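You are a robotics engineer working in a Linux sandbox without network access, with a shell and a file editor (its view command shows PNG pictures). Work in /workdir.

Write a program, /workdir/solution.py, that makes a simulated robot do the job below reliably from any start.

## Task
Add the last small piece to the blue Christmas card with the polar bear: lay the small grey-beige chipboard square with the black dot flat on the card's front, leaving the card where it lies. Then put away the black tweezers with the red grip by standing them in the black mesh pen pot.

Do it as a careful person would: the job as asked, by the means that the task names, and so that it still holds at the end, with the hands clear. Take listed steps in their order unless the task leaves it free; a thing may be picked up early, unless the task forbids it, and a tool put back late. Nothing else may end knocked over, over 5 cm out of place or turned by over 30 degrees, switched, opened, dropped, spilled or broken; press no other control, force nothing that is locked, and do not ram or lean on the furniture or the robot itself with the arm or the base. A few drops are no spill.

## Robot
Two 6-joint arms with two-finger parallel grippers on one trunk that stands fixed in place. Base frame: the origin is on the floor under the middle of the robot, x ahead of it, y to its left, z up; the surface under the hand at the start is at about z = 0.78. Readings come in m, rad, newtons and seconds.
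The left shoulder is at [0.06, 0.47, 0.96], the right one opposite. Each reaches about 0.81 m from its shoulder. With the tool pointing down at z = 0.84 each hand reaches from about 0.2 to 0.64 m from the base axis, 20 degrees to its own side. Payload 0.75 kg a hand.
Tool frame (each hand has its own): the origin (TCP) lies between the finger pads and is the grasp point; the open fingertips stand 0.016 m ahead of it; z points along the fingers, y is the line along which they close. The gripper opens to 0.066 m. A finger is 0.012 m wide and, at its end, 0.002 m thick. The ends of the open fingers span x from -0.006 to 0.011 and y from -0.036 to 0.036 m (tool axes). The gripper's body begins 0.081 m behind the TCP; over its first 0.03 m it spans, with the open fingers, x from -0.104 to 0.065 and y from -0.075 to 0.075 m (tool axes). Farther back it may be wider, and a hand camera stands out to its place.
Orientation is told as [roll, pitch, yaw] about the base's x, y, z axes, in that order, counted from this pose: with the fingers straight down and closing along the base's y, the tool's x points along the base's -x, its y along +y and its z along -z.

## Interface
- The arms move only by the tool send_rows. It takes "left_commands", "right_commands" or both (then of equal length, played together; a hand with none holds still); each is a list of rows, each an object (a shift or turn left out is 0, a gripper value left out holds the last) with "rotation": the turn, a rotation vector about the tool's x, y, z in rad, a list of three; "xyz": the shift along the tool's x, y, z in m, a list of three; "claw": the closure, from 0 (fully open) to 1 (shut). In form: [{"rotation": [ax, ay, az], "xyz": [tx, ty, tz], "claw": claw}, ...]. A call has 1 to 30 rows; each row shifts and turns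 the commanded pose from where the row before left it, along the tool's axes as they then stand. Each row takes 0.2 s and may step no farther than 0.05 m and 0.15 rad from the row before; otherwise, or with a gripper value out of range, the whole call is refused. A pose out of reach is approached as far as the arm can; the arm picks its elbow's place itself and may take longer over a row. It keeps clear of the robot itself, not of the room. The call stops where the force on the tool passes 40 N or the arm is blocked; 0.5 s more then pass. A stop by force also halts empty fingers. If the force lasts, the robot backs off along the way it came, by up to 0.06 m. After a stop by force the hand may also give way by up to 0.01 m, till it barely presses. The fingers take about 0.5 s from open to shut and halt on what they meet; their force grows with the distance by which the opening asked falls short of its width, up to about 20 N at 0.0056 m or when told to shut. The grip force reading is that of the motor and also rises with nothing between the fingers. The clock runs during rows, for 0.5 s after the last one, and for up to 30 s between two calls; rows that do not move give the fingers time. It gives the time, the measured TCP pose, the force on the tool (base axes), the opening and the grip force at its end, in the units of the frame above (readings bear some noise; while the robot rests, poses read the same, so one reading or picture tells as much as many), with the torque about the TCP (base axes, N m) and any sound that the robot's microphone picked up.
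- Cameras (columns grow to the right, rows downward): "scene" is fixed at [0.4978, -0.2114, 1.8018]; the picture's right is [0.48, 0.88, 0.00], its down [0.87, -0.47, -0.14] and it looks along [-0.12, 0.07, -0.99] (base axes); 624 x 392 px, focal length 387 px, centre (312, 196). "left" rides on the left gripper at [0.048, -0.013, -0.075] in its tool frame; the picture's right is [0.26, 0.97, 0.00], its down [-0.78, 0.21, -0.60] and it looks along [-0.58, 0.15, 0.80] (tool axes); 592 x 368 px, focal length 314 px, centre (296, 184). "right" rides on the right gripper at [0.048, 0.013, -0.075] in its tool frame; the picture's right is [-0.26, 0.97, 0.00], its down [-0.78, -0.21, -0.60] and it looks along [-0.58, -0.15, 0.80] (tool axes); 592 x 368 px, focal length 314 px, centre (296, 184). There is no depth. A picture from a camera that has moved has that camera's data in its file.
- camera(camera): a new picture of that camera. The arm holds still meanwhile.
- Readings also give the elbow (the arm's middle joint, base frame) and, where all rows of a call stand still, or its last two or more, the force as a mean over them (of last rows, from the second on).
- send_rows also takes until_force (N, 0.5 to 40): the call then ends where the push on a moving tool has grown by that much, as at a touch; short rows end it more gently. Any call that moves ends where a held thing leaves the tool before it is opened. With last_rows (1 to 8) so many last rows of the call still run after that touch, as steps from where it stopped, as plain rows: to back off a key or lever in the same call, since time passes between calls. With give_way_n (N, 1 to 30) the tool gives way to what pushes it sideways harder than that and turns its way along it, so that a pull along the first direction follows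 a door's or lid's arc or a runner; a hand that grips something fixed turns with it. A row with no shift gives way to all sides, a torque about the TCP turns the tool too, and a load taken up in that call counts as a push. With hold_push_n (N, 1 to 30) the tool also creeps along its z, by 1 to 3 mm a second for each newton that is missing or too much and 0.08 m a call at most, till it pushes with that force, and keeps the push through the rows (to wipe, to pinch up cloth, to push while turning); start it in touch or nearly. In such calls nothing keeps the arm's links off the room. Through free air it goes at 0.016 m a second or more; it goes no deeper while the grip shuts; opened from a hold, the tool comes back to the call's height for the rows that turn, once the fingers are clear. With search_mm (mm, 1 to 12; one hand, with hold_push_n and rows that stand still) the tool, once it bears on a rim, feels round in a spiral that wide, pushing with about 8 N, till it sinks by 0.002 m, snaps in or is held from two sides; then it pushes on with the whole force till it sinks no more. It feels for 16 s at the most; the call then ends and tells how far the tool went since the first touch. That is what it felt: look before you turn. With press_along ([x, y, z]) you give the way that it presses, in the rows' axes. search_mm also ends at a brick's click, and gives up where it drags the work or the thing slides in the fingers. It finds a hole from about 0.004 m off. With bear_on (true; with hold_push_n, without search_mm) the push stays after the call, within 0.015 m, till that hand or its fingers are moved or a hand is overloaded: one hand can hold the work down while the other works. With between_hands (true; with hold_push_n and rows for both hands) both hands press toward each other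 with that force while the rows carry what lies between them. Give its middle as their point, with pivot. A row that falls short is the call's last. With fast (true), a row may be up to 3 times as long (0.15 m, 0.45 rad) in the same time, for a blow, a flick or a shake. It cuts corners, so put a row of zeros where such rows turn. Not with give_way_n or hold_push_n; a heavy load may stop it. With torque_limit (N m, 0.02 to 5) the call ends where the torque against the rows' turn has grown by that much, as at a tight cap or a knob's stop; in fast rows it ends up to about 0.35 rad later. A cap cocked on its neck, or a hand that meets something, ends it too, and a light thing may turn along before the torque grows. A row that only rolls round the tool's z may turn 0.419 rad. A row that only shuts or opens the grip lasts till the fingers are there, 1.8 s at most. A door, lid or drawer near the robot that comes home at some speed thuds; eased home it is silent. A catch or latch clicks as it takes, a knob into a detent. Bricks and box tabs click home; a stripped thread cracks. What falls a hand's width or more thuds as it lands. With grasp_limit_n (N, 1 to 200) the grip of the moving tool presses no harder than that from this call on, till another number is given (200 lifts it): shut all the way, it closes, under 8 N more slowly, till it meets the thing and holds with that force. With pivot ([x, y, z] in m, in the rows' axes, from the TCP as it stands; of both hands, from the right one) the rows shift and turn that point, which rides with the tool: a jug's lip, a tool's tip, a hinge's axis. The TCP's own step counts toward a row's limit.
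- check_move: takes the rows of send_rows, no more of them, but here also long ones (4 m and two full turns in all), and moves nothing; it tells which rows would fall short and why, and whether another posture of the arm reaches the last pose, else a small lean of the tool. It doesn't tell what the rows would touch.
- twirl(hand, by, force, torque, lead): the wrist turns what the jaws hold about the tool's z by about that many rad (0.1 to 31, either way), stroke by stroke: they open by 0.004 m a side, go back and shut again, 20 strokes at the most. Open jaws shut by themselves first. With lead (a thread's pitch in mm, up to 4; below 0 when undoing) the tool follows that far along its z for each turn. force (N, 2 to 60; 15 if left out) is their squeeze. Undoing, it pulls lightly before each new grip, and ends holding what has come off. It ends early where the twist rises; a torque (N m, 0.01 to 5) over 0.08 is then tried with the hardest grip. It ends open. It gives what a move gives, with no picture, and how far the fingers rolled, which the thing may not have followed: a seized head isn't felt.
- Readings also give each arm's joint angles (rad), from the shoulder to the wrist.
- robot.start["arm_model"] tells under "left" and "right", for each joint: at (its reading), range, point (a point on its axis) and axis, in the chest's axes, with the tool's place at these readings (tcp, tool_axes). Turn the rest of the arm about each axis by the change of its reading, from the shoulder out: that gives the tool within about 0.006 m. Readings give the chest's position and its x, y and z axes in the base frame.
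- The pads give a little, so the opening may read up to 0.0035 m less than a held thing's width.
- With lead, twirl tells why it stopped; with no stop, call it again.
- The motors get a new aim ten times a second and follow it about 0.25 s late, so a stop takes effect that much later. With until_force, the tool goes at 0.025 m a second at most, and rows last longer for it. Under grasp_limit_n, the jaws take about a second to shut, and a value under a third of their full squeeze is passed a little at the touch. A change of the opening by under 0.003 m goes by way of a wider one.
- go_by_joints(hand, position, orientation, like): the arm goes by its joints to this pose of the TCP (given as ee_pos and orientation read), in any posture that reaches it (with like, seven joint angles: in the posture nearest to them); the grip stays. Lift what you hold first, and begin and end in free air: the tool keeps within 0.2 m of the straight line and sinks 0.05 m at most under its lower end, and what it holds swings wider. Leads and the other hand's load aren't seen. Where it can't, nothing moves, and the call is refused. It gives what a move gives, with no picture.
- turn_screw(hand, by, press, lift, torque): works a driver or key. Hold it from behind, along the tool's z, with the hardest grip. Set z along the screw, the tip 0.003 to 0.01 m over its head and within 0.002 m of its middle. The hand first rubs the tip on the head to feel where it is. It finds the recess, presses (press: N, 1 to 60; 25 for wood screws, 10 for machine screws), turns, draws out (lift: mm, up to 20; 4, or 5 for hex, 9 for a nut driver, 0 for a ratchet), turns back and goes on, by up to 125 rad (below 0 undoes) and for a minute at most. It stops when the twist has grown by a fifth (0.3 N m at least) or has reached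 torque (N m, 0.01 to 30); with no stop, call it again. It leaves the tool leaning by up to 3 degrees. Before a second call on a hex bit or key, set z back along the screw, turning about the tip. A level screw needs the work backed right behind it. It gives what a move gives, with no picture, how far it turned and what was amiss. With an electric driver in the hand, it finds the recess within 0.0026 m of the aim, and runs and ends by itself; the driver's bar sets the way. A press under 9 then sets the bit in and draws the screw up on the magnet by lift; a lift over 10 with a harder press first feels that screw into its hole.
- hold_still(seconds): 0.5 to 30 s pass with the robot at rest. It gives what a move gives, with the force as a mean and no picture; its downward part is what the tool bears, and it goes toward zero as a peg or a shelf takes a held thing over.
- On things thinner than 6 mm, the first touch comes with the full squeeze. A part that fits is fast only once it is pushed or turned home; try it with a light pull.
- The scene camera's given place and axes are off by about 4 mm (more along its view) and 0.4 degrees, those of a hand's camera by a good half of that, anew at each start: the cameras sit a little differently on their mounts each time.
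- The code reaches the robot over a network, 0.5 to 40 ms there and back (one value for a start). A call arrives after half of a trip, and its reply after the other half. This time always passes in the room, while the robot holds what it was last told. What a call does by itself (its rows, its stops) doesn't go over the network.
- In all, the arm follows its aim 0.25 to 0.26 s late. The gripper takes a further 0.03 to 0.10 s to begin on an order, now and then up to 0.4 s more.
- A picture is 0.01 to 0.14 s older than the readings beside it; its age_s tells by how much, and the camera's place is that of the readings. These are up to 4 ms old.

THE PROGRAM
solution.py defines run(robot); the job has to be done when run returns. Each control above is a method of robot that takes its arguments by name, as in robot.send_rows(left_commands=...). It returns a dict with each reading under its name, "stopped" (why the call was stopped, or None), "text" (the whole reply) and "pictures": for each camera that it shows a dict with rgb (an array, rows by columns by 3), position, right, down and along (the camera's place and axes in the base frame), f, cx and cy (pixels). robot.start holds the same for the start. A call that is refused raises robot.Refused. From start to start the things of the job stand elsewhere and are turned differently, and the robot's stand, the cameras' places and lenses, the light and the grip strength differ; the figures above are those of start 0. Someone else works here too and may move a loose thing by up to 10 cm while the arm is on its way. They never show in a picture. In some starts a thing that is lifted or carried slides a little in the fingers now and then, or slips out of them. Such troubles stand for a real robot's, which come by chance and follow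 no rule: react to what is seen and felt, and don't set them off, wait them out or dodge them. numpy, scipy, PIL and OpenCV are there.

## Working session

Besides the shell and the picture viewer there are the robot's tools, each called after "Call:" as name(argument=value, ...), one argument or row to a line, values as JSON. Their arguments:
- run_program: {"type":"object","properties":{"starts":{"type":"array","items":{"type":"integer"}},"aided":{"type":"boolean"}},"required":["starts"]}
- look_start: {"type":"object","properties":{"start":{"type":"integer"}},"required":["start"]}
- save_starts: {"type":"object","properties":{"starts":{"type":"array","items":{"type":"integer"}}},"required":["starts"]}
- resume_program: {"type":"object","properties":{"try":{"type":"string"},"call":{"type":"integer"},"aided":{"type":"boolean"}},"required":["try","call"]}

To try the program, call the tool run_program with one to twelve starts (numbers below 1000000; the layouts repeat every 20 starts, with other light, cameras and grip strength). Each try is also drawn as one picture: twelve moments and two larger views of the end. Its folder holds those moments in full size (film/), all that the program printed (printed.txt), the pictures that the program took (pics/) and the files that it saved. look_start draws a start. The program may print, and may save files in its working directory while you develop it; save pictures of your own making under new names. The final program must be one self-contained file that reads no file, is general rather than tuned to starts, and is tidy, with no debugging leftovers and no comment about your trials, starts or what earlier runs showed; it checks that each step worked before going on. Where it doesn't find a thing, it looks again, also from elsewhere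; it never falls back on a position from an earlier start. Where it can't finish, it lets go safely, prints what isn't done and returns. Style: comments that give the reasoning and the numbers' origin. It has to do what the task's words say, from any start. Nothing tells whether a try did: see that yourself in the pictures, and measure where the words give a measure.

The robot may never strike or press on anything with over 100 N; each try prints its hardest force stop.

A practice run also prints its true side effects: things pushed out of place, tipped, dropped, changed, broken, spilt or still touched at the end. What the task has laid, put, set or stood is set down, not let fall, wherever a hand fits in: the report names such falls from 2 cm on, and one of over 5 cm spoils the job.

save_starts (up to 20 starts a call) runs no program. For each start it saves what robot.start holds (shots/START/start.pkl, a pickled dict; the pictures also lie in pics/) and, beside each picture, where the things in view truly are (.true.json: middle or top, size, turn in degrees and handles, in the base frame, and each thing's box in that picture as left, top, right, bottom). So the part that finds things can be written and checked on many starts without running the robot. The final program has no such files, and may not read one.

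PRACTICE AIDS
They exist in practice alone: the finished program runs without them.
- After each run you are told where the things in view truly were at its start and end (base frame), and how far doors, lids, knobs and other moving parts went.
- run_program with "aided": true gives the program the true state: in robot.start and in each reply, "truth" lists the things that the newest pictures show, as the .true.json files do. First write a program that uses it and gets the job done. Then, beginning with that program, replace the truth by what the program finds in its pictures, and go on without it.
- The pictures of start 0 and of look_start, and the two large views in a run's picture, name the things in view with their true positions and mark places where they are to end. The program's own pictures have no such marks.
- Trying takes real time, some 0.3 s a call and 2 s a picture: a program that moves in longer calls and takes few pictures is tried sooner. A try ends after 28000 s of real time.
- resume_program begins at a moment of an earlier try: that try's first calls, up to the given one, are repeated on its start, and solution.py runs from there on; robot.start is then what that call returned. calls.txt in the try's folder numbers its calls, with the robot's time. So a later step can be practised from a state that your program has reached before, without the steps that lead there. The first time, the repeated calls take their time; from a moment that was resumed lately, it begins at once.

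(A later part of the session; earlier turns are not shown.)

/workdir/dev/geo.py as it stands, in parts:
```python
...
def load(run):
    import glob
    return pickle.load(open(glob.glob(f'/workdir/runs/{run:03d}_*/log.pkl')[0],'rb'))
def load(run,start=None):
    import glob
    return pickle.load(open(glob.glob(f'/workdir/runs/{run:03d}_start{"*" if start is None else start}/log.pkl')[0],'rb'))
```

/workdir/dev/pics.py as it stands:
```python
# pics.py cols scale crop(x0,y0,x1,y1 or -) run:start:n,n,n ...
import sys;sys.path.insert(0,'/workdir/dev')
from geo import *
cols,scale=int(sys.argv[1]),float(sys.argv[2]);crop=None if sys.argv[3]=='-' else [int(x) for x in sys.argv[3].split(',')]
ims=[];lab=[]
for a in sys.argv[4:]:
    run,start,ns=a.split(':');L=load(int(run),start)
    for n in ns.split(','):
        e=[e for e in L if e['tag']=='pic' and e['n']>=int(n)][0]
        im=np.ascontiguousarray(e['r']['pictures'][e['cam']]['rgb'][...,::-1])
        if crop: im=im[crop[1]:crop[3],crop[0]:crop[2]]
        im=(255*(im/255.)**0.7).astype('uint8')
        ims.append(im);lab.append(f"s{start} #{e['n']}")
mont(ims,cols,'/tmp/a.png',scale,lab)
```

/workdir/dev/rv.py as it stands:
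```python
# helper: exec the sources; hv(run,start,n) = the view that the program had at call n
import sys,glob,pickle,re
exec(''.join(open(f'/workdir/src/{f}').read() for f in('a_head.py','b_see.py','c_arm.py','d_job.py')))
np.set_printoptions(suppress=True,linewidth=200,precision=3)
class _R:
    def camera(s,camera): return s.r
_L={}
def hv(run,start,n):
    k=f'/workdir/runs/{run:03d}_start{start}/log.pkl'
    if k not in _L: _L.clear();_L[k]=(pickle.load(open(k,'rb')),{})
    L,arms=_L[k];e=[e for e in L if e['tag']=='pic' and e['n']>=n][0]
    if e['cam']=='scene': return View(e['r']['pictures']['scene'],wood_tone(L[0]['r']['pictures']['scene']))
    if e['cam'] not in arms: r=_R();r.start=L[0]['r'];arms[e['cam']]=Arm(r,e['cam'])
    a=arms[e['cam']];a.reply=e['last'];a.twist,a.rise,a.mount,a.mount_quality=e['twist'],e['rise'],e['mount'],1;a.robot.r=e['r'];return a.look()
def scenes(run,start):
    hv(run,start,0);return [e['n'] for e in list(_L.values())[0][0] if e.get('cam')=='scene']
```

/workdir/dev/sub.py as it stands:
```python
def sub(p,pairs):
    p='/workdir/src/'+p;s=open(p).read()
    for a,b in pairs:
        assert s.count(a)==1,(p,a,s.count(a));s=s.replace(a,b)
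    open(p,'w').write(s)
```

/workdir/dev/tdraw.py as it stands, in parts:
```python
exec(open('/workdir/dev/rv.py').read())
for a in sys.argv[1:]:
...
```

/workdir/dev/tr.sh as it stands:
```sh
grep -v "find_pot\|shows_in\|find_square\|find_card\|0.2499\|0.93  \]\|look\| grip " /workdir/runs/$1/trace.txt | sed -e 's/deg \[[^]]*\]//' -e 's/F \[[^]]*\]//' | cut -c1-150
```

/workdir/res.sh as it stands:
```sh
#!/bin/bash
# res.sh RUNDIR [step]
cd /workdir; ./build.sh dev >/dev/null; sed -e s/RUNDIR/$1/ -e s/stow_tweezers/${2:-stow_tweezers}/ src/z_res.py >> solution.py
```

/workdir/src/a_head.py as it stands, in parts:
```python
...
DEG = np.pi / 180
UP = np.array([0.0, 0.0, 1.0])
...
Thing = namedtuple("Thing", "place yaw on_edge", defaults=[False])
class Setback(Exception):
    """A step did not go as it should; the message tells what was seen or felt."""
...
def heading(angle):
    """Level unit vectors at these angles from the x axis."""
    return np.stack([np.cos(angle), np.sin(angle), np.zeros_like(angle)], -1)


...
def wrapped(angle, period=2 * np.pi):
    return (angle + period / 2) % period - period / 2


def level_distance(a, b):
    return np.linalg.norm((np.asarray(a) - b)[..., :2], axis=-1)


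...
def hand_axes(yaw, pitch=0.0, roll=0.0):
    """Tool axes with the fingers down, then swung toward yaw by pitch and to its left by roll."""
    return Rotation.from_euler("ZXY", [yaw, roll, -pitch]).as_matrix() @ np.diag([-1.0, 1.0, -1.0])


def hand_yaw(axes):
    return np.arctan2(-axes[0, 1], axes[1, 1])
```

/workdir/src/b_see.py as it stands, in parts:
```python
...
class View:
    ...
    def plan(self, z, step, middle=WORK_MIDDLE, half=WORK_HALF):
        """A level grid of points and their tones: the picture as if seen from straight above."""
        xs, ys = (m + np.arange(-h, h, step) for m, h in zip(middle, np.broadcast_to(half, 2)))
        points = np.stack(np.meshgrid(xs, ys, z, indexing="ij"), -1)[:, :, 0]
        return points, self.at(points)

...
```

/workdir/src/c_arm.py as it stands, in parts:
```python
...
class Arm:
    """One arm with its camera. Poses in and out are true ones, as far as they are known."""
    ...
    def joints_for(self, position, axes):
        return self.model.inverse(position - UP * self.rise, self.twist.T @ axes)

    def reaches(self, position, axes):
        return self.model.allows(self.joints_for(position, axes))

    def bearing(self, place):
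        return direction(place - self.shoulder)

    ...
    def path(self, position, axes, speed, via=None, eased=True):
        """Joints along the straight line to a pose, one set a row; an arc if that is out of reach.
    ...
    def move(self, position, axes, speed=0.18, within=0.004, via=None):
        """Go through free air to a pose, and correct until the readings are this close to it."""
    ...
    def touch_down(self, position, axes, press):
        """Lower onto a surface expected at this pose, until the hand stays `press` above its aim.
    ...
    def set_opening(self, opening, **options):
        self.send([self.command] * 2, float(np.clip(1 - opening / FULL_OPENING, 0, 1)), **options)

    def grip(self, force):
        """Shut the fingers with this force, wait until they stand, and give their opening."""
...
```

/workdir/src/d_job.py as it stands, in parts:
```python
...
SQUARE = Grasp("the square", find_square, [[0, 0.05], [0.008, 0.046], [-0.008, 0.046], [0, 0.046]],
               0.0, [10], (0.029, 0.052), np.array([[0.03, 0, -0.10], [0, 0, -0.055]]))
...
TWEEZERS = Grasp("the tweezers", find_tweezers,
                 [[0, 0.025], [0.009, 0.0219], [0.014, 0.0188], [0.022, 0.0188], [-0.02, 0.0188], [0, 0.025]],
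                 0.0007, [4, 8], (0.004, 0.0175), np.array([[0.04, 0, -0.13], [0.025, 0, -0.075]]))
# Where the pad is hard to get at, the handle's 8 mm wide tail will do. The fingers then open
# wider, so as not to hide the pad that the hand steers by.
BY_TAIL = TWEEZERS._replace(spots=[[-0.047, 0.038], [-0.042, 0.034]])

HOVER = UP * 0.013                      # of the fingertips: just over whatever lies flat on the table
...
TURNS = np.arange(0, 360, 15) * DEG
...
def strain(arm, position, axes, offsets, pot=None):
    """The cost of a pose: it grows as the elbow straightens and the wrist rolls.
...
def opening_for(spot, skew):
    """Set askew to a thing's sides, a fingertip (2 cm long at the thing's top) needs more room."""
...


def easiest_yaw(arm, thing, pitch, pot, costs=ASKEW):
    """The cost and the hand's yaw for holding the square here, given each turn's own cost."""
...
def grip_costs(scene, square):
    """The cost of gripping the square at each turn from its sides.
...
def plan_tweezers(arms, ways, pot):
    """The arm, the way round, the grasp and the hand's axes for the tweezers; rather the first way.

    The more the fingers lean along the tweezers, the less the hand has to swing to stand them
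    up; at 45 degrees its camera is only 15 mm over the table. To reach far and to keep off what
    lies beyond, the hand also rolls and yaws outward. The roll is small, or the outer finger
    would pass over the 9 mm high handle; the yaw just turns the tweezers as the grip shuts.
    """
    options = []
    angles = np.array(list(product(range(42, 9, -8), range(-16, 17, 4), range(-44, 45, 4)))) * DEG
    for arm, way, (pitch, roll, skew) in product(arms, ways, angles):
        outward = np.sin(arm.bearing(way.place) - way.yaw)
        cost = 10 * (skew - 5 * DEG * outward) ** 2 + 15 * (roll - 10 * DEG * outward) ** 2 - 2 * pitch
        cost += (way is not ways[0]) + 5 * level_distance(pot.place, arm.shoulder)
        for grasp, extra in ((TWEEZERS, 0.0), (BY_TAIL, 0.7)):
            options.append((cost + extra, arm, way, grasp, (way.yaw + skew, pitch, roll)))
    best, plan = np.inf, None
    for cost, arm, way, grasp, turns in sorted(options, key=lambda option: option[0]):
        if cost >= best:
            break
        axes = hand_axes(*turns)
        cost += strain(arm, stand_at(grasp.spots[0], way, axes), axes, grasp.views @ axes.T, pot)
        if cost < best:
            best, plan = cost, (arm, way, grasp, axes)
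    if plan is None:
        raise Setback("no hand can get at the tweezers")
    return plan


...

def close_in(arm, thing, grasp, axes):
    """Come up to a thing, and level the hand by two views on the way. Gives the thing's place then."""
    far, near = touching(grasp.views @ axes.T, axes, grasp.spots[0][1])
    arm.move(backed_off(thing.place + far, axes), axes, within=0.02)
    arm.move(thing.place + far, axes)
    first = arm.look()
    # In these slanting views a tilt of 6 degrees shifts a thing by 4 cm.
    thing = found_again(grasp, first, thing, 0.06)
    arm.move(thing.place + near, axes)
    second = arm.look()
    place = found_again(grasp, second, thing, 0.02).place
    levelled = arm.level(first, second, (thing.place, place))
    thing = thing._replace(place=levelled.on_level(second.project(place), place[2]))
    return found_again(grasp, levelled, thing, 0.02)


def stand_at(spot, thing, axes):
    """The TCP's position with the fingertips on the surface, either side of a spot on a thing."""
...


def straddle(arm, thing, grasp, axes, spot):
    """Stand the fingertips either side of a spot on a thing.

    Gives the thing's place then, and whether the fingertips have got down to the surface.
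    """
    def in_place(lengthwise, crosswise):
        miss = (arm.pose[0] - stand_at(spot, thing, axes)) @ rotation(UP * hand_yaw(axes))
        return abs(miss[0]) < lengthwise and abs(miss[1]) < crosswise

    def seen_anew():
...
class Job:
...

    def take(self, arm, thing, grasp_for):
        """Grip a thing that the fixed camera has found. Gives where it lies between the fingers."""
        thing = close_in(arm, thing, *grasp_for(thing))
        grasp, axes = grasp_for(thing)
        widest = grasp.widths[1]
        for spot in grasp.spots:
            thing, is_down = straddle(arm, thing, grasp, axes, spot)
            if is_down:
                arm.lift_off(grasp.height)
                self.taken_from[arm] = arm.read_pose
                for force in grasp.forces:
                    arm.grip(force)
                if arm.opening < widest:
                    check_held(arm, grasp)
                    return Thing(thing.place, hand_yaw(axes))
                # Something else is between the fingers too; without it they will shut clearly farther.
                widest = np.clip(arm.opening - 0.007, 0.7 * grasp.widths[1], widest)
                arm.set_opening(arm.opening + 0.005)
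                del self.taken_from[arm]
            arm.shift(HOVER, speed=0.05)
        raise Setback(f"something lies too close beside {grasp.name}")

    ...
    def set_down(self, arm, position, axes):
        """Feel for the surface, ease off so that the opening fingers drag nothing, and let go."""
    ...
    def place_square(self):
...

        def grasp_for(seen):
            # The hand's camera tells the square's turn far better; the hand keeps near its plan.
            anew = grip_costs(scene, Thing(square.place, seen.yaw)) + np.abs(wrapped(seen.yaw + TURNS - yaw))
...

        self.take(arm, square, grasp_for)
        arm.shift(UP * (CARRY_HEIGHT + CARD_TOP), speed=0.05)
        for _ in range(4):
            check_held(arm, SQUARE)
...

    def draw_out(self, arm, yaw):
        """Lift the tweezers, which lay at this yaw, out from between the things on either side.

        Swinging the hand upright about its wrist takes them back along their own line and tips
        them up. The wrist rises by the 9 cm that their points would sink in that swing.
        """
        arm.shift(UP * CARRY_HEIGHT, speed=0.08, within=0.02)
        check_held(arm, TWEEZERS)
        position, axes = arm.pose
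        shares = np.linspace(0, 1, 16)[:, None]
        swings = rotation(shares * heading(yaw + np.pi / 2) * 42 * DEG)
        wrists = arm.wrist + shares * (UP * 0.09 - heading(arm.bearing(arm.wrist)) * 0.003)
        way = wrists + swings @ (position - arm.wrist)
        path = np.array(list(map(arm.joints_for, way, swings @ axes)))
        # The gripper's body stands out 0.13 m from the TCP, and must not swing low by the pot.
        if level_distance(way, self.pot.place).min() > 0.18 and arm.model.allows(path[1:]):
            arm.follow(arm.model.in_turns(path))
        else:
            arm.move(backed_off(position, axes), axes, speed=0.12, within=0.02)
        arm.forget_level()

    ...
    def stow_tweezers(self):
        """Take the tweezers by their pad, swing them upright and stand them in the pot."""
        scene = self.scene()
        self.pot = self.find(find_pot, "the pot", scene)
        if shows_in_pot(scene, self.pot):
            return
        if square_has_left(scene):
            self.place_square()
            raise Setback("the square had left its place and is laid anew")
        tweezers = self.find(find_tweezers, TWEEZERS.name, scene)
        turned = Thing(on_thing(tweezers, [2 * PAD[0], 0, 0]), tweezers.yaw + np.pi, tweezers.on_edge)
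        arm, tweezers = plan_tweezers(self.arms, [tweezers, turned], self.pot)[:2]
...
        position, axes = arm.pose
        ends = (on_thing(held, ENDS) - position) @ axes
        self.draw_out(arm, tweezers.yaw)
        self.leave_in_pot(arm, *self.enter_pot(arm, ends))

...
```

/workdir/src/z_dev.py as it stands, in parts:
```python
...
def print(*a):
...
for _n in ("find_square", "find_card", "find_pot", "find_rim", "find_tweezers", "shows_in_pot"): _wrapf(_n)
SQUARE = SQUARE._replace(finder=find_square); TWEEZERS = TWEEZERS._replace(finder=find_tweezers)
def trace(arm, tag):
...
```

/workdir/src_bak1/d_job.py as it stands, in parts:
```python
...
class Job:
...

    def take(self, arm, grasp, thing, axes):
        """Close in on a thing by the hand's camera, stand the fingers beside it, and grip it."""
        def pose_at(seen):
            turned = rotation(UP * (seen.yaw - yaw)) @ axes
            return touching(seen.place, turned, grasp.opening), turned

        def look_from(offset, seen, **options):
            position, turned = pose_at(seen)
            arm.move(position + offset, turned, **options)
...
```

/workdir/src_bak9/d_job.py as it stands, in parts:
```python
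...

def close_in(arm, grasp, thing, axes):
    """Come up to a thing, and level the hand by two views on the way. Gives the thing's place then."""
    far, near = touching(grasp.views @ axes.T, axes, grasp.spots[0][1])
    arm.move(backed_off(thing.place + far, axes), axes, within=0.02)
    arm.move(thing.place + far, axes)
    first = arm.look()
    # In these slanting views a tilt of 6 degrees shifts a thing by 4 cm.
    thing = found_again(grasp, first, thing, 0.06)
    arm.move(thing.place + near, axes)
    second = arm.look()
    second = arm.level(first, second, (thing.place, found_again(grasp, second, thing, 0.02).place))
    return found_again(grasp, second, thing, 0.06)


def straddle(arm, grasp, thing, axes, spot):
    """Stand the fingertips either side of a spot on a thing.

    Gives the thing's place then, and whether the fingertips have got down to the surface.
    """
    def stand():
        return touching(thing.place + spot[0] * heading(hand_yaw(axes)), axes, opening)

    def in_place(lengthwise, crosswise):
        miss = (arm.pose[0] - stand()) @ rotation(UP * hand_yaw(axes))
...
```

```bash
cd /workdir; sh dev/tr.sh 054_start174 | tail -n +51 | grep "Setback\|touch\|tweezers\[\|level"; sed -i 's/^SQUARE = SQUARE._replace(finder=find_square);/BY_TAIL = BY_TAIL._replace(finder=find_tweezers); SQUARE = SQUARE._replace(finder=find_square);/' src/z_dev.py; python3 dev/pics.py 3 1.7 150,0,450,200 54:174:20,71,80 50:174:32,43,45 >/dev/null
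```

```text
#103(0) t282.2 r level twist [ 0.4  0.4 -0.1] rise 2.0 w65.9/0.0  
#114(2) t306.8 r touch_down to [ 0.6938 -0.1542  0.8096] err [1.5 0.9 3.9]   w41.8/0.1  
#124(4) t323.0 r touch_down to [ 0.6885 -0.1657  0.8096] err [ 2.6 -1.3 -2.2]   w41.8/0.1  
#131(3) t334.6 r touch_down to [ 0.6913 -0.1593  0.8096] err [ 0.6 -0.1 -1.4]   w41.8/0.1  
#136(1) t340.4 r set_opening  w0.0/0.0 ! tweezers[0.699, -0.105, 0.79] y-89.0 t0
Setback: stopped in row 2 (right hand): the held thing left the tool; the commanded pose is now the measured one
#138(1) t342.9 r set_opening  w20.0/0.1  tweezers[0.7, -0.104, 0.791] y-97.0 t3
#142(4) t351.4 r move to [ 0.6951 -0.1591  0.8161] err [-0.3 -0.5  0.6]   w20.0/0.1  tweezers[0.7, -0.103, 0.79] y-96.0 t0
#154(0) t379.2 r level twist [ 1.1  0.6 -1.1] rise 2.3 w65.9/0.1  
#165(2) t399.6 r touch_down to [ 0.6835 -0.155   0.8096] err [0.6 0.3 0.8]   w41.4/0.5  
#169(1) t405.1 r set_opening  w2.2/5.7  tweezers[0.705, -0.105, 0.794] y-108.0 t79
#171(1) t406.9 r set_opening  w2.2/5.2  tweezers[0.705, -0.105, 0.794] y-108.0 t78
Setback: the fingers are 2 mm apart and do not hold the tweezers
#173(1) t409.4 r set_opening  w20.4/0.1  tweezers[0.708, -0.105, 0.794] y-110.0 t90
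#186(0) t438.4 r level twist [ 0.4  0.6 -0.3] rise 3.5 w65.9/0.0  
#197(2) t464.0 r touch_down to [ 0.6946 -0.1495  0.8096] err [2.4 0.7 2.5]   w41.4/0.1  
#202(1) t469.7 r set_opening  w0.0/15.0  tweezers[0.71, -0.106, 0.794] y-102.0 t90
Setback: the fingers are 0 mm apart and do not hold the tweezers
#206(1) t474.4 r set_opening  w20.0/0.0  tweezers[0.704, -0.105, 0.794] y-101.0 t57
#207(1) t476.5 r move to [ 0.6996 -0.1479  0.8165] err [ 0.  -0.7 -0.1]   w20.0/0.0  tweezers[0.711, -0.107, 0.794] y-108.0 t90
#219(0) t504.2 r level twist [ 1.   0.7 -0.8] rise 2.1 w65.9/0.1  
#232(2) t531.3 r touch_down to [ 0.6991 -0.1529  0.8098] err [ 0.2 -0.2  1.3]   w41.8/0.1  
#238(1) t537.6 r set_opening  w0.4/1.8  tweezers[0.718, -0.108, 0.794] y-104.0 t91
#239(1) t538.6 r set_opening  w0.0/0.7 ! tweezers[0.719, -0.108, 0.794] y-104.0 t90
Setback: stopped in row 2 (right hand): the held thing left the tool; the commanded pose is now the measured one
#240(1) t539.5 r set_opening  w0.0/0.2  tweezers[0.718, -0.108, 0.794] y-104.0 t90
#241(1) t541.0 r set_opening  w20.0/0.1  tweezers[0.719, -0.108, 0.794] y-103.0 t90
#260(0) t586.0 r level twist [ 0.6  0.2 -0.7] rise 1.7 w65.9/0.0  
#268(2) t606.7 r touch_down to [ 0.7108 -0.1559  0.8114] err [2.2 7.5 8.1]   w45.1/0.1  
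#275(0) t616.9 r touch_down to [ 0.7124 -0.1505  0.8109] err [-0.  -0.2 12.6]   w42.2/0.1 ! 
Setback: the right hand cannot reach [ 0.712 -0.15   0.807]
```

View /tmp/a.png

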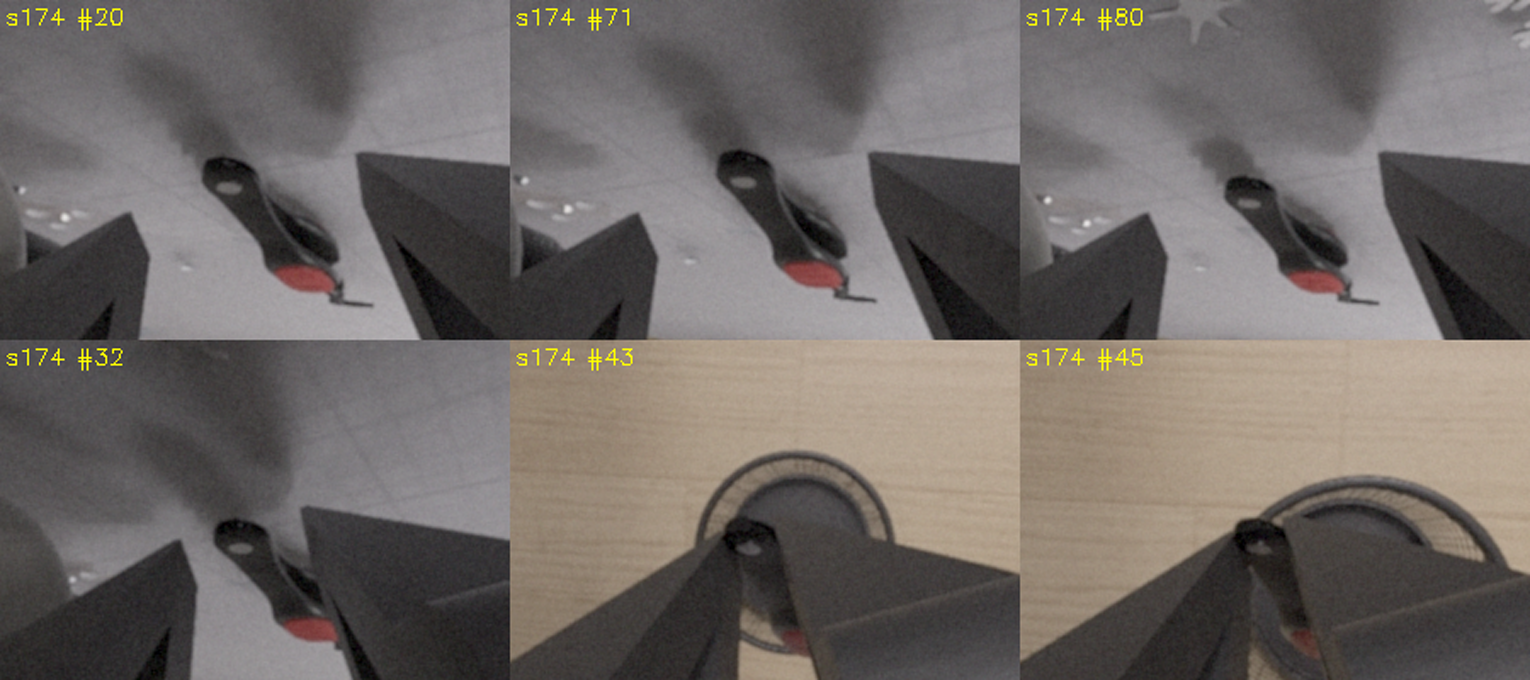

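```bash
cd /workdir; cat > /tmp/e.py <<'E'
import sys;sys.path.insert(0,'/workdir/dev')
from sub import sub
sub('d_job.py',[
('''# Where the pad is hard to get at, the handle's 8 mm wide tail will do. The fingers then open
# wider, so as not to hide the pad that the hand steers by.
BY_TAIL = TWEEZERS._replace(spots=[[-0.047, 0.038], [-0.042, 0.034]])
''','''# Where the pad is hard to get at, the neck behind it will do; farther back the handle is too flat.
BY_NECK = TWEEZERS._replace(spots=[[-0.027, 0.0219], [-0.022, 0.0188]])
'''),
("(BY_TAIL, 0.7)","(BY_NECK, 0.4)"),
])
E
python3 /tmp/e.py; sed -i 's/BY_TAIL/BY_NECK/g' src/z_dev.py; cat > dev/tplan.py <<'E'
exec(open('/workdir/dev/rv.py').read())
import time
L=pickle.load(open('/workdir/runs/046_start166/log.pkl','rb'))
r=_R();r.start=L[0]['r'];A=[Arm(r,'left'),Arm(r,'right')]
pot=Thing(np.array([.40,-.35,.78]),0.)
for x,y,yaw in ((.688,-.195,76),(.70,-.19,76),(.688,-.145,76),(.694,-.143,76),(.70,-.14,76),(.687,-.125,80),(.693,-.114,80),(.697,-.109,82),(.70,-.10,82),(.70,-.09,82),(.70,-.08,82),(.703,-.072,82),(.706,-.065,82)):
    t=time.time();th=Thing(np.array([x,y,.786]),yaw*DEG)
    try:
        a,w,g,ax=plan_tweezers(A,[th,th._replace(yaw=th.yaw+np.pi)],pot)
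        e=Rotation.from_matrix(ax@np.diag([-1.,1,-1])).as_euler('ZXY')/DEG;p=stand_at(g.spots[0],w,ax)
        m=max([d for d in range(-9,40) if a.reaches(p-UP*.006+heading(a.bearing(p))*d*.001,ax)])
        print(x,y,round(level_distance(th.place,a.shoulder),3),a.side,'skew,roll,pitch',e-[yaw,0,0],g.spots[0],a.joints_for(p,ax)[1:3],'margin',m,round(time.time()-t,1))
    except Setback as e: print(x,y,e,round(time.time()-t,1))
E
python3 dev/tplan.py; ./res.sh 048_start174
```

```text
0.688 -0.195 0.686 right skew,roll,pitch [ -8.  -8. -42.] [0, 0.025] [1.074 0.824] margin 17 0.4
0.7 -0.19 0.699 right skew,roll,pitch [ -8. -12. -42.] [0, 0.025] [1.097 0.781] margin 12 0.2
0.688 -0.145 0.707 right skew,roll,pitch [ -8. -12. -42.] [0, 0.025] [1.115 0.744] margin 9 0.1
0.694 -0.143 0.713 right skew,roll,pitch [-12. -12. -42.] [0, 0.025] [1.123 0.728] margin 8 0.2
0.7 -0.14 0.72 right skew,roll,pitch [ -8. -16. -42.] [0, 0.025] [1.149 0.681] margin 4 0.5
0.687 -0.125 0.716 right skew,roll,pitch [-12. -12. -42.] [0, 0.025] [1.158 0.657] margin 3 0.4
0.693 -0.114 0.726 right skew,roll,pitch [-12. -12. -42.] [-0.027, 0.0219] [1.127 0.72 ] margin 7 0.4
0.697 -0.109 0.732 right skew,roll,pitch [-12. -16. -42.] [-0.027, 0.0219] [1.135 0.711] margin 6 0.6
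0.7 -0.1 0.739 right skew,roll,pitch [-16. -16. -42.] [-0.027, 0.0219] [1.145 0.689] margin 4 0.7
0.7 -0.09 0.744 right skew,roll,pitch [-20. -16. -42.] [-0.027, 0.0219] [1.148 0.682] margin 4 0.9
0.7 -0.08 0.749 right skew,roll,pitch [-24. -16. -42.] [-0.027, 0.0219] [1.16  0.658] margin 2 0.9
0.703 -0.072 no hand can get at the tweezers 5.0
0.706 -0.065 no hand can get at the tweezers 4.0
```

Call:
resume_program(
  try="048_start174",
  call=47,
  aided=true,
)

```text
start 174: the program ran to its end; ended at 278 s after 78 calls; force stops 0; side effects: none; picture: runs/055_start174/film.png
truly, at the start (base frame, m): chipboard square middle [0.381, 0.2, 0.781], turned 156.0 degrees; tweezers middle [0.688, -0.189, 0.791], turned -99.0 degrees; pen pot middle [0.363, -0.388, 0.829], turned -135.0 degrees; ribbon bow middle [0.369, 0.043, 0.786], turned to -0.0 degrees (shut -4.0, open 60.0); ribbon bow middle [0.356, 0.071, 0.783], turned to -4.5 degrees (shut -9.0, open 60.0); card front middle [0.371, 0.012, 0.782], turned to -0.0 degrees (shut 0.0, open 172.0); wax pick middle [0.587, 0.013, 0.79], turned 99.0 degrees; pointed paper snowflake middle [0.608, -0.33, 0.786], turned -82.0 degrees
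truly, at the end (base frame, m): chipboard square middle [0.386, 0.006, 0.785], turned 95.0 degrees; tweezers middle [0.714, -0.102, 0.794], turned -113.0 degrees; pen pot middle [0.363, -0.388, 0.829], turned -135.0 degrees; card offcut middle [0.525, 0.594, 0.784], turned -95.0 degrees; card offcut middle [0.525, 0.618, 0.784], turned -91.0 degrees; scrap tray middle [0.525, 0.63, 0.792], turned -90.0 degrees; card offcut middle [0.525, 0.642, 0.784], turned -87.0 degrees; card offcut middle [0.525, 0.666, 0.784], turned -83.0 degrees
truly, parts that move: ribbon bow turns from -4 (shut) to 60 (open) degrees: -0 at the start, -0 to -0 on the way, -0 at the end; ribbon bow turns from -9 (shut) to 60 (open) degrees: -4.5 at the start, -4.5 to -4.5 on the way, -4.5 at the end; card front turns from 0 (shut) to 172 (open) degrees: -0 at the start, -0 to -0 on the way, -0 at the end; tweezer grip turns from 0 (shut) to 4 (open) degrees: -0 at the start, -0 to -0 on the way, -0 at the end; sequin box lid turns from 0 (shut) to 150 (open) degrees: -0 at the start, -0 to -0 on the way, -0 at the end; ribbon bow turns from -4 (shut) to 60 (open) degrees: -4 at the start, -4 to -4 on the way, -4 at the end; ribbon bow turns from -9 (shut) to 60 (open) degrees: -4.5 at the start, -4.5 to -4.5 on the way, -4.5 at the end; ribbon bow turns from -4 (shut) to 60 (open) degrees: -4 at the start, -4 to -4 on the way, -4 at the end
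Setback: the fingers are 0 mm apart and do not hold the tweezers
Setback: the fingers are 0 mm apart and do not hold the tweezers
Setback: no hand can get at the tweezers
Setback: no hand can get at the tweezers
Setback: the hand does not see the tweezers at the same place as before
Setback: no hand can get at the tweezers
Setback: no hand can get at the tweezers
Setback: no hand can get at the tweezers
```

```bash
cd /workdir; sh dev/tr.sh 055_start174 | head -50
```

```text
chipboar[0.386, 0.006, 0.785] y95.0 t1 pen pot[0.363, -0.388, 0.829] y-135.0 t0
    find_tweezers [697.2 -98.9 786. ] y82.0
#3(1) t99.0 r move to [ 0.6259 -0.2     0.8753] err [-0.  -0.7  0.5]   w65.9/0.1  
    find_tweezers [ 690.1 -116.5  786. ] y80.0
#5(1) t100.8 r move to [ 0.6461 -0.1773  0.8457] err [-1.1 -0.1 -1.4]   w65.9/0.1  
    find_tweezers [ 690.3 -115.7  786. ] y80.0
#6(0) t100.8 r level twist [-0.5 -0.1  0.4] rise 1.5 w65.9/0.1  
    find_tweezers [ 691.4 -113.9  786. ] y80.0
#7(1) t103.3 r set_opening  w25.9/0.0  
#10(3) t112.7 r move to [ 0.6817 -0.1434  0.8211] err [0.3 0.3 0.9]   w25.9/0.0  
    find_tweezers [ 693.7 -112.5  786. ] y86.0
#13(2) t117.9 r touch_down to [ 0.6839 -0.142   0.8081] err [-0.1 -0.1 -0.2]   w26.3/0.7  
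    find_tweezers [ 693.  -113.2  786. ] y92.0
#19(1) t123.5 r set_opening  w0.0/25.3  tweezers[0.701, -0.104, 0.794] y-106.0 t77
#20(1) t124.4 r set_opening  w0.0/25.6  
#21(1) t125.3 r set_opening  w0.0/24.9  
Setback: the fingers are 0 mm apart and do not hold the tweezers
#22(1) t126.2 r set_opening  w0.0/25.9  
#23(1) t127.7 r set_opening  w20.0/0.1  tweezers[0.695, -0.102, 0.794] y-105.0 t56
#24(1) t129.9 r move to [ 0.6888 -0.1426  0.8159] err [-2.1  0.1 -0.3]   w20.0/0.1  tweezers[0.7, -0.104, 0.794] y-112.0 t90
#25(1) t131.5 r set_opening  w31.8/0.0  
#26(1) t133.6 r move to [ 0.6856 -0.1434  0.838 ] err [ 0.3  0.  -2.6]   w31.8/0.0  
#29(1) t143.4 r set_opening  w65.9/0.0  
    find_tweezers [705.9 -99.8 786. ] y70.0
#32(1) t153.5 r move to [ 0.6262 -0.1931  0.876 ] err [-0.8  0.2 -1.5]   w65.9/0.0  
    find_tweezers [ 698.7 -112.9  786. ] y70.0
#34(1) t155.2 r move to [ 0.6499 -0.1689  0.8458] err [-2.5  0.3 -2. ]   w65.9/0.1  
    find_tweezers [ 699.7 -110.9  786. ] y70.0
#35(0) t155.2 r level twist [-0.2  0.   0.7] rise 2.8 w65.9/0.1  
    find_tweezers [ 702.5 -106.   786. ] y70.0
#36(1) t160.5 r set_opening  w27.0/0.1  
#37(1) t165.8 r move to [ 0.6879 -0.1337  0.8209] err [-1.2  0.8  0.4]   w24.4/0.1  
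    find_tweezers [ 703.9 -103.1  786. ] y70.0
#42(4) t173.3 r move to [ 0.6893 -0.1308  0.8209] err [-1.   0.2 -0.8]   w24.4/0.0  
    find_tweezers [ 704.1 -103.5  786. ] y70.0
#45(2) t178.2 r touch_down to [ 0.6895 -0.1312  0.8079] err [0.7 0.2 1.4]   w24.4/0.0  
    find_tweezers [ 703.7 -103.7  786. ] y70.0
#50(1) t182.5 r set_opening  w0.0/25.5  tweezers[0.713, -0.102, 0.794] y-112.0 t86
#51(1) t183.4 r set_opening  w0.0/25.7  tweezers[0.713, -0.101, 0.794] y-112.0 t85
#52(1) t184.3 r set_opening  w0.0/25.7  
Setback: the fingers are 0 mm apart and do not hold the tweezers
#53(1) t185.2 r set_opening  w0.0/25.3  
#54(1) t187.2 r set_opening  w20.0/0.0  tweezers[0.714, -0.102, 0.794] y-113.0 t90
#55(1) t189.3 r move to [ 0.6932 -0.129   0.8156] err [-0.1  0.1  2. ]   w20.0/0.0  
#56(1) t190.9 r set_opening  w31.8/0.1  
#57(1) t193.0 r move to [ 0.6923 -0.1289  0.8416] err [1.2 1.2 3.2]   w31.8/0.0  
#60(1) t203.0 r set_opening  w65.9/0.0  
    find_tweezers [718.6 -98.3 786. ] y70.0
Setback: no hand can get at the tweezers
    find_tweezers [718.5 -98.4 786. ] y70.0
```

```bash
cd /workdir; cat > /tmp/e.py <<'E'
import sys;sys.path.insert(0,'/workdir/dev')
from sub import sub
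sub('d_job.py',[
('''# Where the pad is hard to get at, the neck behind it will do; farther back the handle is too flat.
BY_NECK = TWEEZERS._replace(spots=[[-0.027, 0.0219], [-0.022, 0.0188]])
''','''# The handle's thin end rolls over in the grip: good to pull the tweezers by, but not to carry them.
TAIL = [-0.042, 0.02]
'''),
("        for grasp, extra in ((TWEEZERS, 0.0), (BY_NECK, 0.4)):\n            options.append((cost + extra, arm, way, grasp, (way.yaw + skew, pitch, roll)))\n",
 "        for spot, extra in ((TWEEZERS.spots[0], 0.0), (TAIL, 0.6)):\n            options.append((cost + extra, arm, way, spot, (way.yaw + skew, pitch, roll)))\n"),
("for cost, arm, way, grasp, turns in sorted","for cost, arm, way, spot, turns in sorted"),
("strain(arm, stand_at(grasp.spots[0], way, axes), axes, grasp.views","strain(arm, stand_at(spot, way, axes), axes, TWEEZERS.views"),
("(arm, way, grasp, axes)","(arm, way, spot, axes)"),
("the way round, the grasp and","the way round, the spot and"),
("def close_in(arm, thing, grasp, axes):","def close_in(arm, grasp, thing, axes):"),
("def straddle(arm, thing, grasp, axes, spot):","def straddle(arm, grasp, thing, axes, spot):"),
("straddle(arm, thing, grasp, axes, spot)\n","straddle(arm, grasp, thing, axes, spot)\n"),
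("def take(self, arm, thing, grasp_for):","def take(self, arm, grasp, thing, axes):"),
("Grip a thing that the fixed camera has found.","Grip a thing that the hand has come up to."),
('''        thing = close_in(arm, thing, *grasp_for(thing))
        grasp, axes = grasp_for(thing)
''',''),
('''
        def grasp_for(seen):
            # The hand's camera tells the square's turn far better; the hand keeps near its plan.
            anew = grip_costs(scene, Thing(square.place, seen.yaw)) + np.abs(wrapped(seen.yaw + TURNS - yaw))
            return SQUARE, hand_axes(easiest_yaw(arm, seen, pitch, self.pot, anew)[1], pitch)

        self.take(arm, square, grasp_for)
''','''        seen = close_in(arm, SQUARE, square, hand_axes(yaw, pitch))
        # The hand's camera tells the square's turn far better; the hand keeps near its plan.
        costs = grip_costs(scene, Thing(square.place, seen.yaw)) + np.abs(wrapped(seen.yaw + TURNS - yaw))
        self.take(arm, SQUARE, seen, hand_axes(easiest_yaw(arm, seen, pitch, self.pot, costs)[1], pitch))
'''),
('''        arm, tweezers = plan_tweezers(self.arms, [tweezers, turned], self.pot)[:2]
        held = self.take(arm, tweezers, lambda seen: plan_tweezers([arm], [seen], self.pot)[2:])
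''','''        arm, tweezers, _, axes = plan_tweezers(self.arms, [tweezers, turned], self.pot)
        tweezers = close_in(arm, TWEEZERS, tweezers, axes)
        _, _, spot, axes = plan_tweezers([arm], [tweezers], self.pot)
        if spot is TAIL:
            self.pull_nearer(arm, tweezers, axes)
            raise Setback("the tweezers had to be pulled nearer first")
        held = self.take(arm, TWEEZERS, tweezers, axes)
'''),
('''    def draw_out(self, arm, yaw):''','''    def pull_nearer(self, arm, tweezers, axes):
        """Pull the tweezers by their tail, back along their own line till the pad lies where the tail did."""
        position = stand_at(TAIL, tweezers, axes)
        arm.set_opening(opening_for(TAIL, hand_yaw(axes) - tweezers.yaw))
        arm.move(position + HOVER, axes, speed=0.08)
        arm.touch_down(position, axes, 0.003)
        self.taken_from[arm] = arm.read_pose
        arm.grip(TWEEZERS.forces[0])
        self.set_down(arm, position + TAIL[0] * heading(tweezers.yaw), axes)

    def draw_out(self, arm, yaw):'''),
])
E
python3 /tmp/e.py; sed -i 's/BY_NECK = BY_NECK._replace(finder=find_tweezers); //' src/z_dev.py; sed -i 's/g.spots\[0\]/g/g' dev/tplan.py; python3 dev/tplan.py; ./res.sh 048_start174
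```

```text
0.688 -0.195 0.686 right skew,roll,pitch [ -8.  -8. -42.] [0, 0.025] [1.074 0.824] margin 17 0.2
0.7 -0.19 0.699 right skew,roll,pitch [ -8. -12. -42.] [0, 0.025] [1.097 0.781] margin 12 0.1
0.688 -0.145 0.707 right skew,roll,pitch [ -8. -12. -42.] [0, 0.025] [1.115 0.744] margin 9 0.1
0.694 -0.143 0.713 right skew,roll,pitch [-12. -12. -42.] [0, 0.025] [1.123 0.728] margin 8 0.1
0.7 -0.14 0.72 right skew,roll,pitch [ -8. -16. -42.] [0, 0.025] [1.149 0.681] margin 4 0.2
0.687 -0.125 0.716 right skew,roll,pitch [-12. -12. -42.] [0, 0.025] [1.158 0.657] margin 3 0.3
0.693 -0.114 0.726 right skew,roll,pitch [ -8. -12. -42.] [-0.042, 0.02] [1.116 0.743] margin 9 0.2
0.697 -0.109 0.732 right skew,roll,pitch [-12. -12. -42.] [-0.042, 0.02] [1.14  0.695] margin 5 0.2
0.7 -0.1 0.739 right skew,roll,pitch [-12. -16. -42.] [-0.042, 0.02] [1.127 0.728] margin 7 0.3
0.7 -0.09 0.744 right skew,roll,pitch [-12. -16. -42.] [-0.042, 0.02] [1.151 0.679] margin 4 0.3
0.7 -0.08 0.749 right skew,roll,pitch [-16. -16. -42.] [-0.042, 0.02] [1.147 0.686] margin 4 0.5
0.703 -0.072 0.756 right skew,roll,pitch [-24. -16. -42.] [-0.042, 0.02] [1.145 0.69 ] margin 5 1.1
0.706 -0.065 no hand can get at the tweezers 5.4
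```

Call:
resume_program(
  try="048_start174",
  call=47,
  aided=true,
)

```text
start 174: the program ran to its end; ended at 214 s after 63 calls; force stops 0; side effects: none; picture: runs/056_start174/film.png
truly, at the start (base frame, m): chipboard square middle [0.381, 0.2, 0.781], turned 156.0 degrees; tweezers middle [0.688, -0.189, 0.791], turned -99.0 degrees; pen pot middle [0.363, -0.388, 0.829], turned -135.0 degrees; ribbon bow middle [0.369, 0.043, 0.786], turned to -0.0 degrees (shut -4.0, open 60.0); ribbon bow middle [0.356, 0.071, 0.783], turned to -4.5 degrees (shut -9.0, open 60.0); card front middle [0.371, 0.012, 0.782], turned to -0.0 degrees (shut 0.0, open 172.0); wax pick middle [0.587, 0.013, 0.79], turned 99.0 degrees; pointed paper snowflake middle [0.608, -0.33, 0.786], turned -82.0 degrees
truly, at the end (base frame, m): chipboard square middle [0.386, 0.006, 0.785], turned 95.0 degrees; pen pot middle [0.363, -0.388, 0.829], turned -135.0 degrees; tweezer grip middle [0.349, -0.402, 0.848], turned to -0.0 degrees (shut 0.0, open 4.0); card offcut middle [0.525, 0.594, 0.784], turned -95.0 degrees; card offcut middle [0.525, 0.618, 0.784], turned -91.0 degrees; scrap tray middle [0.525, 0.63, 0.792], turned -90.0 degrees; card offcut middle [0.525, 0.642, 0.784], turned -87.0 degrees; card offcut middle [0.525, 0.666, 0.784], turned -83.0 degrees
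truly, parts that move: ribbon bow turns from -4 (shut) to 60 (open) degrees: -0 at the start, -0 to -0 on the way, -0 at the end; ribbon bow turns from -9 (shut) to 60 (open) degrees: -4.5 at the start, -4.5 to -4.5 on the way, -4.5 at the end; card front turns from 0 (shut) to 172 (open) degrees: -0 at the start, -0 to -0 on the way, -0 at the end; tweezer grip turns from 0 (shut) to 4 (open) degrees: -0 at the start, -0 to 1 on the way, -0 at the end; sequin box lid turns from 0 (shut) to 150 (open) degrees: -0 at the start, -0 to -0 on the way, -0 at the end; ribbon bow turns from -4 (shut) to 60 (open) degrees: -4 at the start, -4 to -4 on the way, -4 at the end; ribbon bow turns from -4 (shut) to 60 (open) degrees: -4 at the start, -4 to -4 on the way, -4 at the end; ribbon bow turns from -9 (shut) to 60 (open) degrees: -4.5 at the start, -4.5 to -4.5 on the way, -4.5 at the end
Setback: stopped in row 8 (right hand): the held thing left the tool; the commanded pose is now the measured one
```

```bash
cd /workdir; sh dev/tr.sh 056_start174 | head -70
```

```text
chipboar[0.386, 0.006, 0.785] y95.0 t1 pen pot[0.363, -0.388, 0.829] y-135.0 t0
    find_tweezers [697.2 -98.9 786. ] y82.0
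#3(1) t98.8 r move to [ 0.6407 -0.2089  0.8758] err [ 0.4 -1.6 -0.2]   w65.9/0.1  
    find_tweezers [ 691.2 -117.6  786. ] y80.0
#5(1) t100.3 r move to [ 0.656  -0.1839  0.8461] err [-0.7 -0.6 -0.5]   w65.9/0.0  
    find_tweezers [ 690.7 -118.3  786. ] y80.0
#6(0) t100.3 r level twist [-2.5 -2.   1.9] rise 3.5 w65.9/0.0  
    find_tweezers [ 692.  -115.4  786. ] y84.0
#7(1) t102.7 r set_opening  w24.1/0.0  
#8(1) t108.1 r move to [ 0.6828 -0.1605  0.8209] err [-2.3  0.6 -2.7]   w24.1/0.1  
#10(2) t112.3 r touch_down to [ 0.6828 -0.1605  0.8079] err [ 1.  -1.2  0.9]   w24.1/0.0  
#11(1) t114.8 r set_opening  w8.9/4.6  tweezers[0.699, -0.104, 0.791] y-97.0 t2
#12(1) t115.7 r set_opening  w8.9/5.7  
#13(1) t117.7 r move to [ 0.6784 -0.2022  0.8149] err [10.9 21.3 29.5]   w0.0/0.0 ! tweezers[0.69, -0.114, 0.79] y-101.0 t0
Setback: stopped in row 8 (right hand): the held thing left the tool; the commanded pose is now the measured one
#14(1) t118.6 r set_opening  w0.0/0.1  
#15(1) t120.1 r set_opening  w20.0/0.1  
#19(4) t127.6 r move to [ 0.6895 -0.1809  0.8475] err [0.  0.6 2.9]   w20.0/0.0  
#20(1) t128.8 r set_opening  w31.8/0.0  
#21(1) t130.9 r move to [ 0.6897 -0.1803  0.876 ] err [2.  1.3 2. ]   w31.8/0.0  
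#24(1) t140.7 r set_opening  w65.9/0.0  
    find_tweezers [ 689.  -108.6  786. ] y74.0
#27(1) t150.7 r move to [ 0.6177 -0.2096  0.8758] err [-2.5 -0.1 -1.8]   w65.9/0.0  
    find_tweezers [ 681.9 -126.3  786. ] y74.0
#29(1) t152.4 r move to [ 0.6379 -0.187   0.8461] err [ 0.4 -0.4 -1.7]   w65.9/0.0  
    find_tweezers [ 682.1 -126.   786. ] y72.0
#30(0) t152.4 r level twist [-1.9 -1.6  1. ] rise 2.6 w65.9/0.0  
    find_tweezers [ 684.9 -123.4  786. ] y74.0
#31(1) t157.3 r set_opening  w27.8/0.0  
#36(5) t169.3 r move to [ 0.6797 -0.1261  0.8213] err [-1.   0.1 -0.9]   w27.8/0.1  
    find_tweezers [ 687.9 -118.4  786. ] y74.0
#38(1) t172.0 r move to [ 0.6827 -0.1211  0.8213] err [-0.  -1.6 -0.3]   w27.8/0.0  
    find_tweezers [ 688.1 -118.   786. ] y74.0
#41(2) t176.8 r touch_down to [ 0.6829 -0.1207  0.8083] err [1.4 1.2 0.5]   w27.8/0.1  
    find_tweezers [ 687.2 -118.8  786. ] y74.0
#46(1) t180.9 r set_opening  w15.5/3.5  tweezers[0.692, -0.114, 0.791] y-104.0 t5
#47(1) t181.8 r set_opening  w15.5/3.2  
#48(1) t182.7 r set_opening  w14.8/7.4  tweezers[0.692, -0.114, 0.791] y-106.0 t10
#49(1) t183.6 r set_opening  w14.8/6.9  
#50(1) t186.2 r move to [ 0.6861 -0.1181  0.8277] err [-0.6 -1.4 -5.1]   w14.8/7.3  tweezers[0.692, -0.115, 0.803] y-106.0 t10
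#52(1) t196.2 r move to [ 0.3769 -0.3742  0.9802] err [-0.7 -0.5 -1.1]   w14.8/7.3  tweezers[0.363, -0.381, 0.967] y-124.0 t69
    find_rim [ 364. -392.  780.] y0.0
#54(1) t201.0 r move to [ 0.3599 -0.3976  0.8992] err [-0.5 -1.   1.3]   w14.8/7.4  tweezers[0.347, -0.405, 0.888] y-124.0 t69
    find_rim [ 364. -390.  780.] y0.0
#56(1) t203.0 r move to [ 0.3599 -0.3956  0.8672] err [ 0.2 -0.8  1. ]   w14.8/7.3  tweezers[0.348, -0.402, 0.855] y-125.0 t69
#57(1) t204.5 r set_opening  w21.8/0.1  tweezers[0.347, -0.404, 0.84] y-125.0 t71
#58(1) t207.9 r move to [ 0.3599 -0.3956  0.9802] err [-1.  -0.4  0.1]   w21.8/0.1  
#59(1) t209.0 r set_opening  w65.9/0.0  
#60(1) t210.3 r move to [ 0.386  -0.3808  0.9802] err [ 0.2 -0.4  0. ]   w65.9/0.2  
    find_rim [ 365. -391.  778.] y0.0
# end 
```

```bash
cd /workdir; sed -i 's/        arm.grip(TWEEZERS.forces\[0\])/        arm.grip(2 * max(TWEEZERS.forces))      # their weight has a long lever here/' src/d_job.py; ./res.sh 048_start174
```

```text
(no output)
```

Call:
resume_program(
  try="048_start174",
  call=47,
  aided=true,
)

```text
start 174: the program ran to its end; ended at 217 s after 64 calls; force stops 0; side effects: none; picture: runs/057_start174/film.png
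truly, at the start (base frame, m): chipboard square middle [0.381, 0.2, 0.781], turned 156.0 degrees; tweezers middle [0.688, -0.189, 0.791], turned -99.0 degrees; pen pot middle [0.363, -0.388, 0.829], turned -135.0 degrees; ribbon bow middle [0.369, 0.043, 0.786], turned to -0.0 degrees (shut -4.0, open 60.0); ribbon bow middle [0.356, 0.071, 0.783], turned to -4.5 degrees (shut -9.0, open 60.0); card front middle [0.371, 0.012, 0.782], turned to -0.0 degrees (shut 0.0, open 172.0); wax pick middle [0.587, 0.013, 0.79], turned 99.0 degrees; pointed paper snowflake middle [0.608, -0.33, 0.786], turned -82.0 degrees
truly, at the end (base frame, m): chipboard square middle [0.386, 0.006, 0.785], turned 95.0 degrees; pen pot middle [0.365, -0.39, 0.829], turned -134.0 degrees; tweezer grip middle [0.355, -0.391, 0.839], turned to -0.0 degrees (shut 0.0, open 4.0); card offcut middle [0.525, 0.594, 0.784], turned -95.0 degrees; card offcut middle [0.525, 0.618, 0.784], turned -91.0 degrees; scrap tray middle [0.525, 0.63, 0.792], turned -90.0 degrees; card offcut middle [0.525, 0.642, 0.784], turned -87.0 degrees; card offcut middle [0.525, 0.666, 0.784], turned -83.0 degrees
truly, parts that move: ribbon bow turns from -4 (shut) to 60 (open) degrees: -0 at the start, -0 to -0 on the way, -0 at the end; ribbon bow turns from -9 (shut) to 60 (open) degrees: -4.5 at the start, -4.5 to -4.5 on the way, -4.5 at the end; card front turns from 0 (shut) to 172 (open) degrees: -0 at the start, -0 to -0 on the way, -0 at the end; tweezer grip turns from 0 (shut) to 4 (open) degrees: -0 at the start, -0 to 0.3 on the way, -0 at the end; sequin box lid turns from 0 (shut) to 150 (open) degrees: -0 at the start, -0 to -0 on the way, -0 at the end; ribbon bow turns from -4 (shut) to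 60 (open) degrees: -4 at the start, -4 to -4 on the way, -4 at the end; ribbon bow turns from -4 (shut) to 60 (open) degrees: -4 at the start, -4 to -4 on the way, -4 at the end; ribbon bow turns from -9 (shut) to 60 (open) degrees: -4.5 at the start, -4.5 to -4.5 on the way, -4.5 at the end
Setback: the tweezers had to be pulled nearer first
```

Call:
resume_program(
  try="048_start174",
  call=49,
  aided=true,
)

```text
start 174: the program ran to its end; ended at 311 s after 102 calls; force stops 0; side effects: none; picture: runs/058_start174/film.png
truly, at the start (base frame, m): chipboard square middle [0.381, 0.2, 0.781], turned 156.0 degrees; tweezers middle [0.688, -0.189, 0.791], turned -99.0 degrees; pen pot middle [0.363, -0.388, 0.829], turned -135.0 degrees; ribbon bow middle [0.369, 0.043, 0.786], turned to -0.0 degrees (shut -4.0, open 60.0); ribbon bow middle [0.356, 0.071, 0.783], turned to -4.5 degrees (shut -9.0, open 60.0); card front middle [0.371, 0.012, 0.782], turned to -0.0 degrees (shut 0.0, open 172.0); wax pick middle [0.587, 0.013, 0.79], turned 99.0 degrees; pointed paper snowflake middle [0.608, -0.33, 0.786], turned -82.0 degrees
truly, at the end (base frame, m): chipboard square middle [0.386, 0.006, 0.785], turned 95.0 degrees; tweezers middle [0.353, -0.389, 0.831], turned -119.0 degrees; pen pot middle [0.365, -0.392, 0.829], turned -136.0 degrees; tweezer grip middle [0.356, -0.393, 0.838], turned to -0.0 degrees (shut 0.0, open 4.0); card offcut middle [0.525, 0.594, 0.784], turned -95.0 degrees; card offcut middle [0.525, 0.618, 0.784], turned -91.0 degrees; scrap tray middle [0.525, 0.63, 0.792], turned -90.0 degrees; card offcut middle [0.525, 0.642, 0.784], turned -87.0 degrees; card offcut middle [0.525, 0.666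, 0.784], turned -83.0 degrees
truly, parts that move: ribbon bow turns from -4 (shut) to 60 (open) degrees: -0 at the start, -0 to -0 on the way, -0 at the end; ribbon bow turns from -9 (shut) to 60 (open) degrees: -4.5 at the start, -4.5 to -4.5 on the way, -4.5 at the end; card front turns from 0 (shut) to 172 (open) degrees: -0 at the start, -0 to -0 on the way, -0 at the end; tweezer grip turns from 0 (shut) to 4 (open) degrees: -0 at the start, -0 to -0 on the way, -0 at the end; sequin box lid turns from 0 (shut) to 150 (open) degrees: -0 at the start, -0 to -0 on the way, -0 at the end; ribbon bow turns from -4 (shut) to 60 (open) degrees: -4 at the start, -4 to -4 on the way, -4 at the end; ribbon bow turns from -4 (shut) to 60 (open) degrees: -4 at the start, -4 to -4 on the way, -4 at the end; ribbon bow turns from -9 (shut) to 60 (open) degrees: -4.5 at the start, -4.5 to -4.5 on the way, -4.5 at the end
Setback: the tweezers had to be pulled nearer first
Setback: the tweezers had to be pulled nearer first
```

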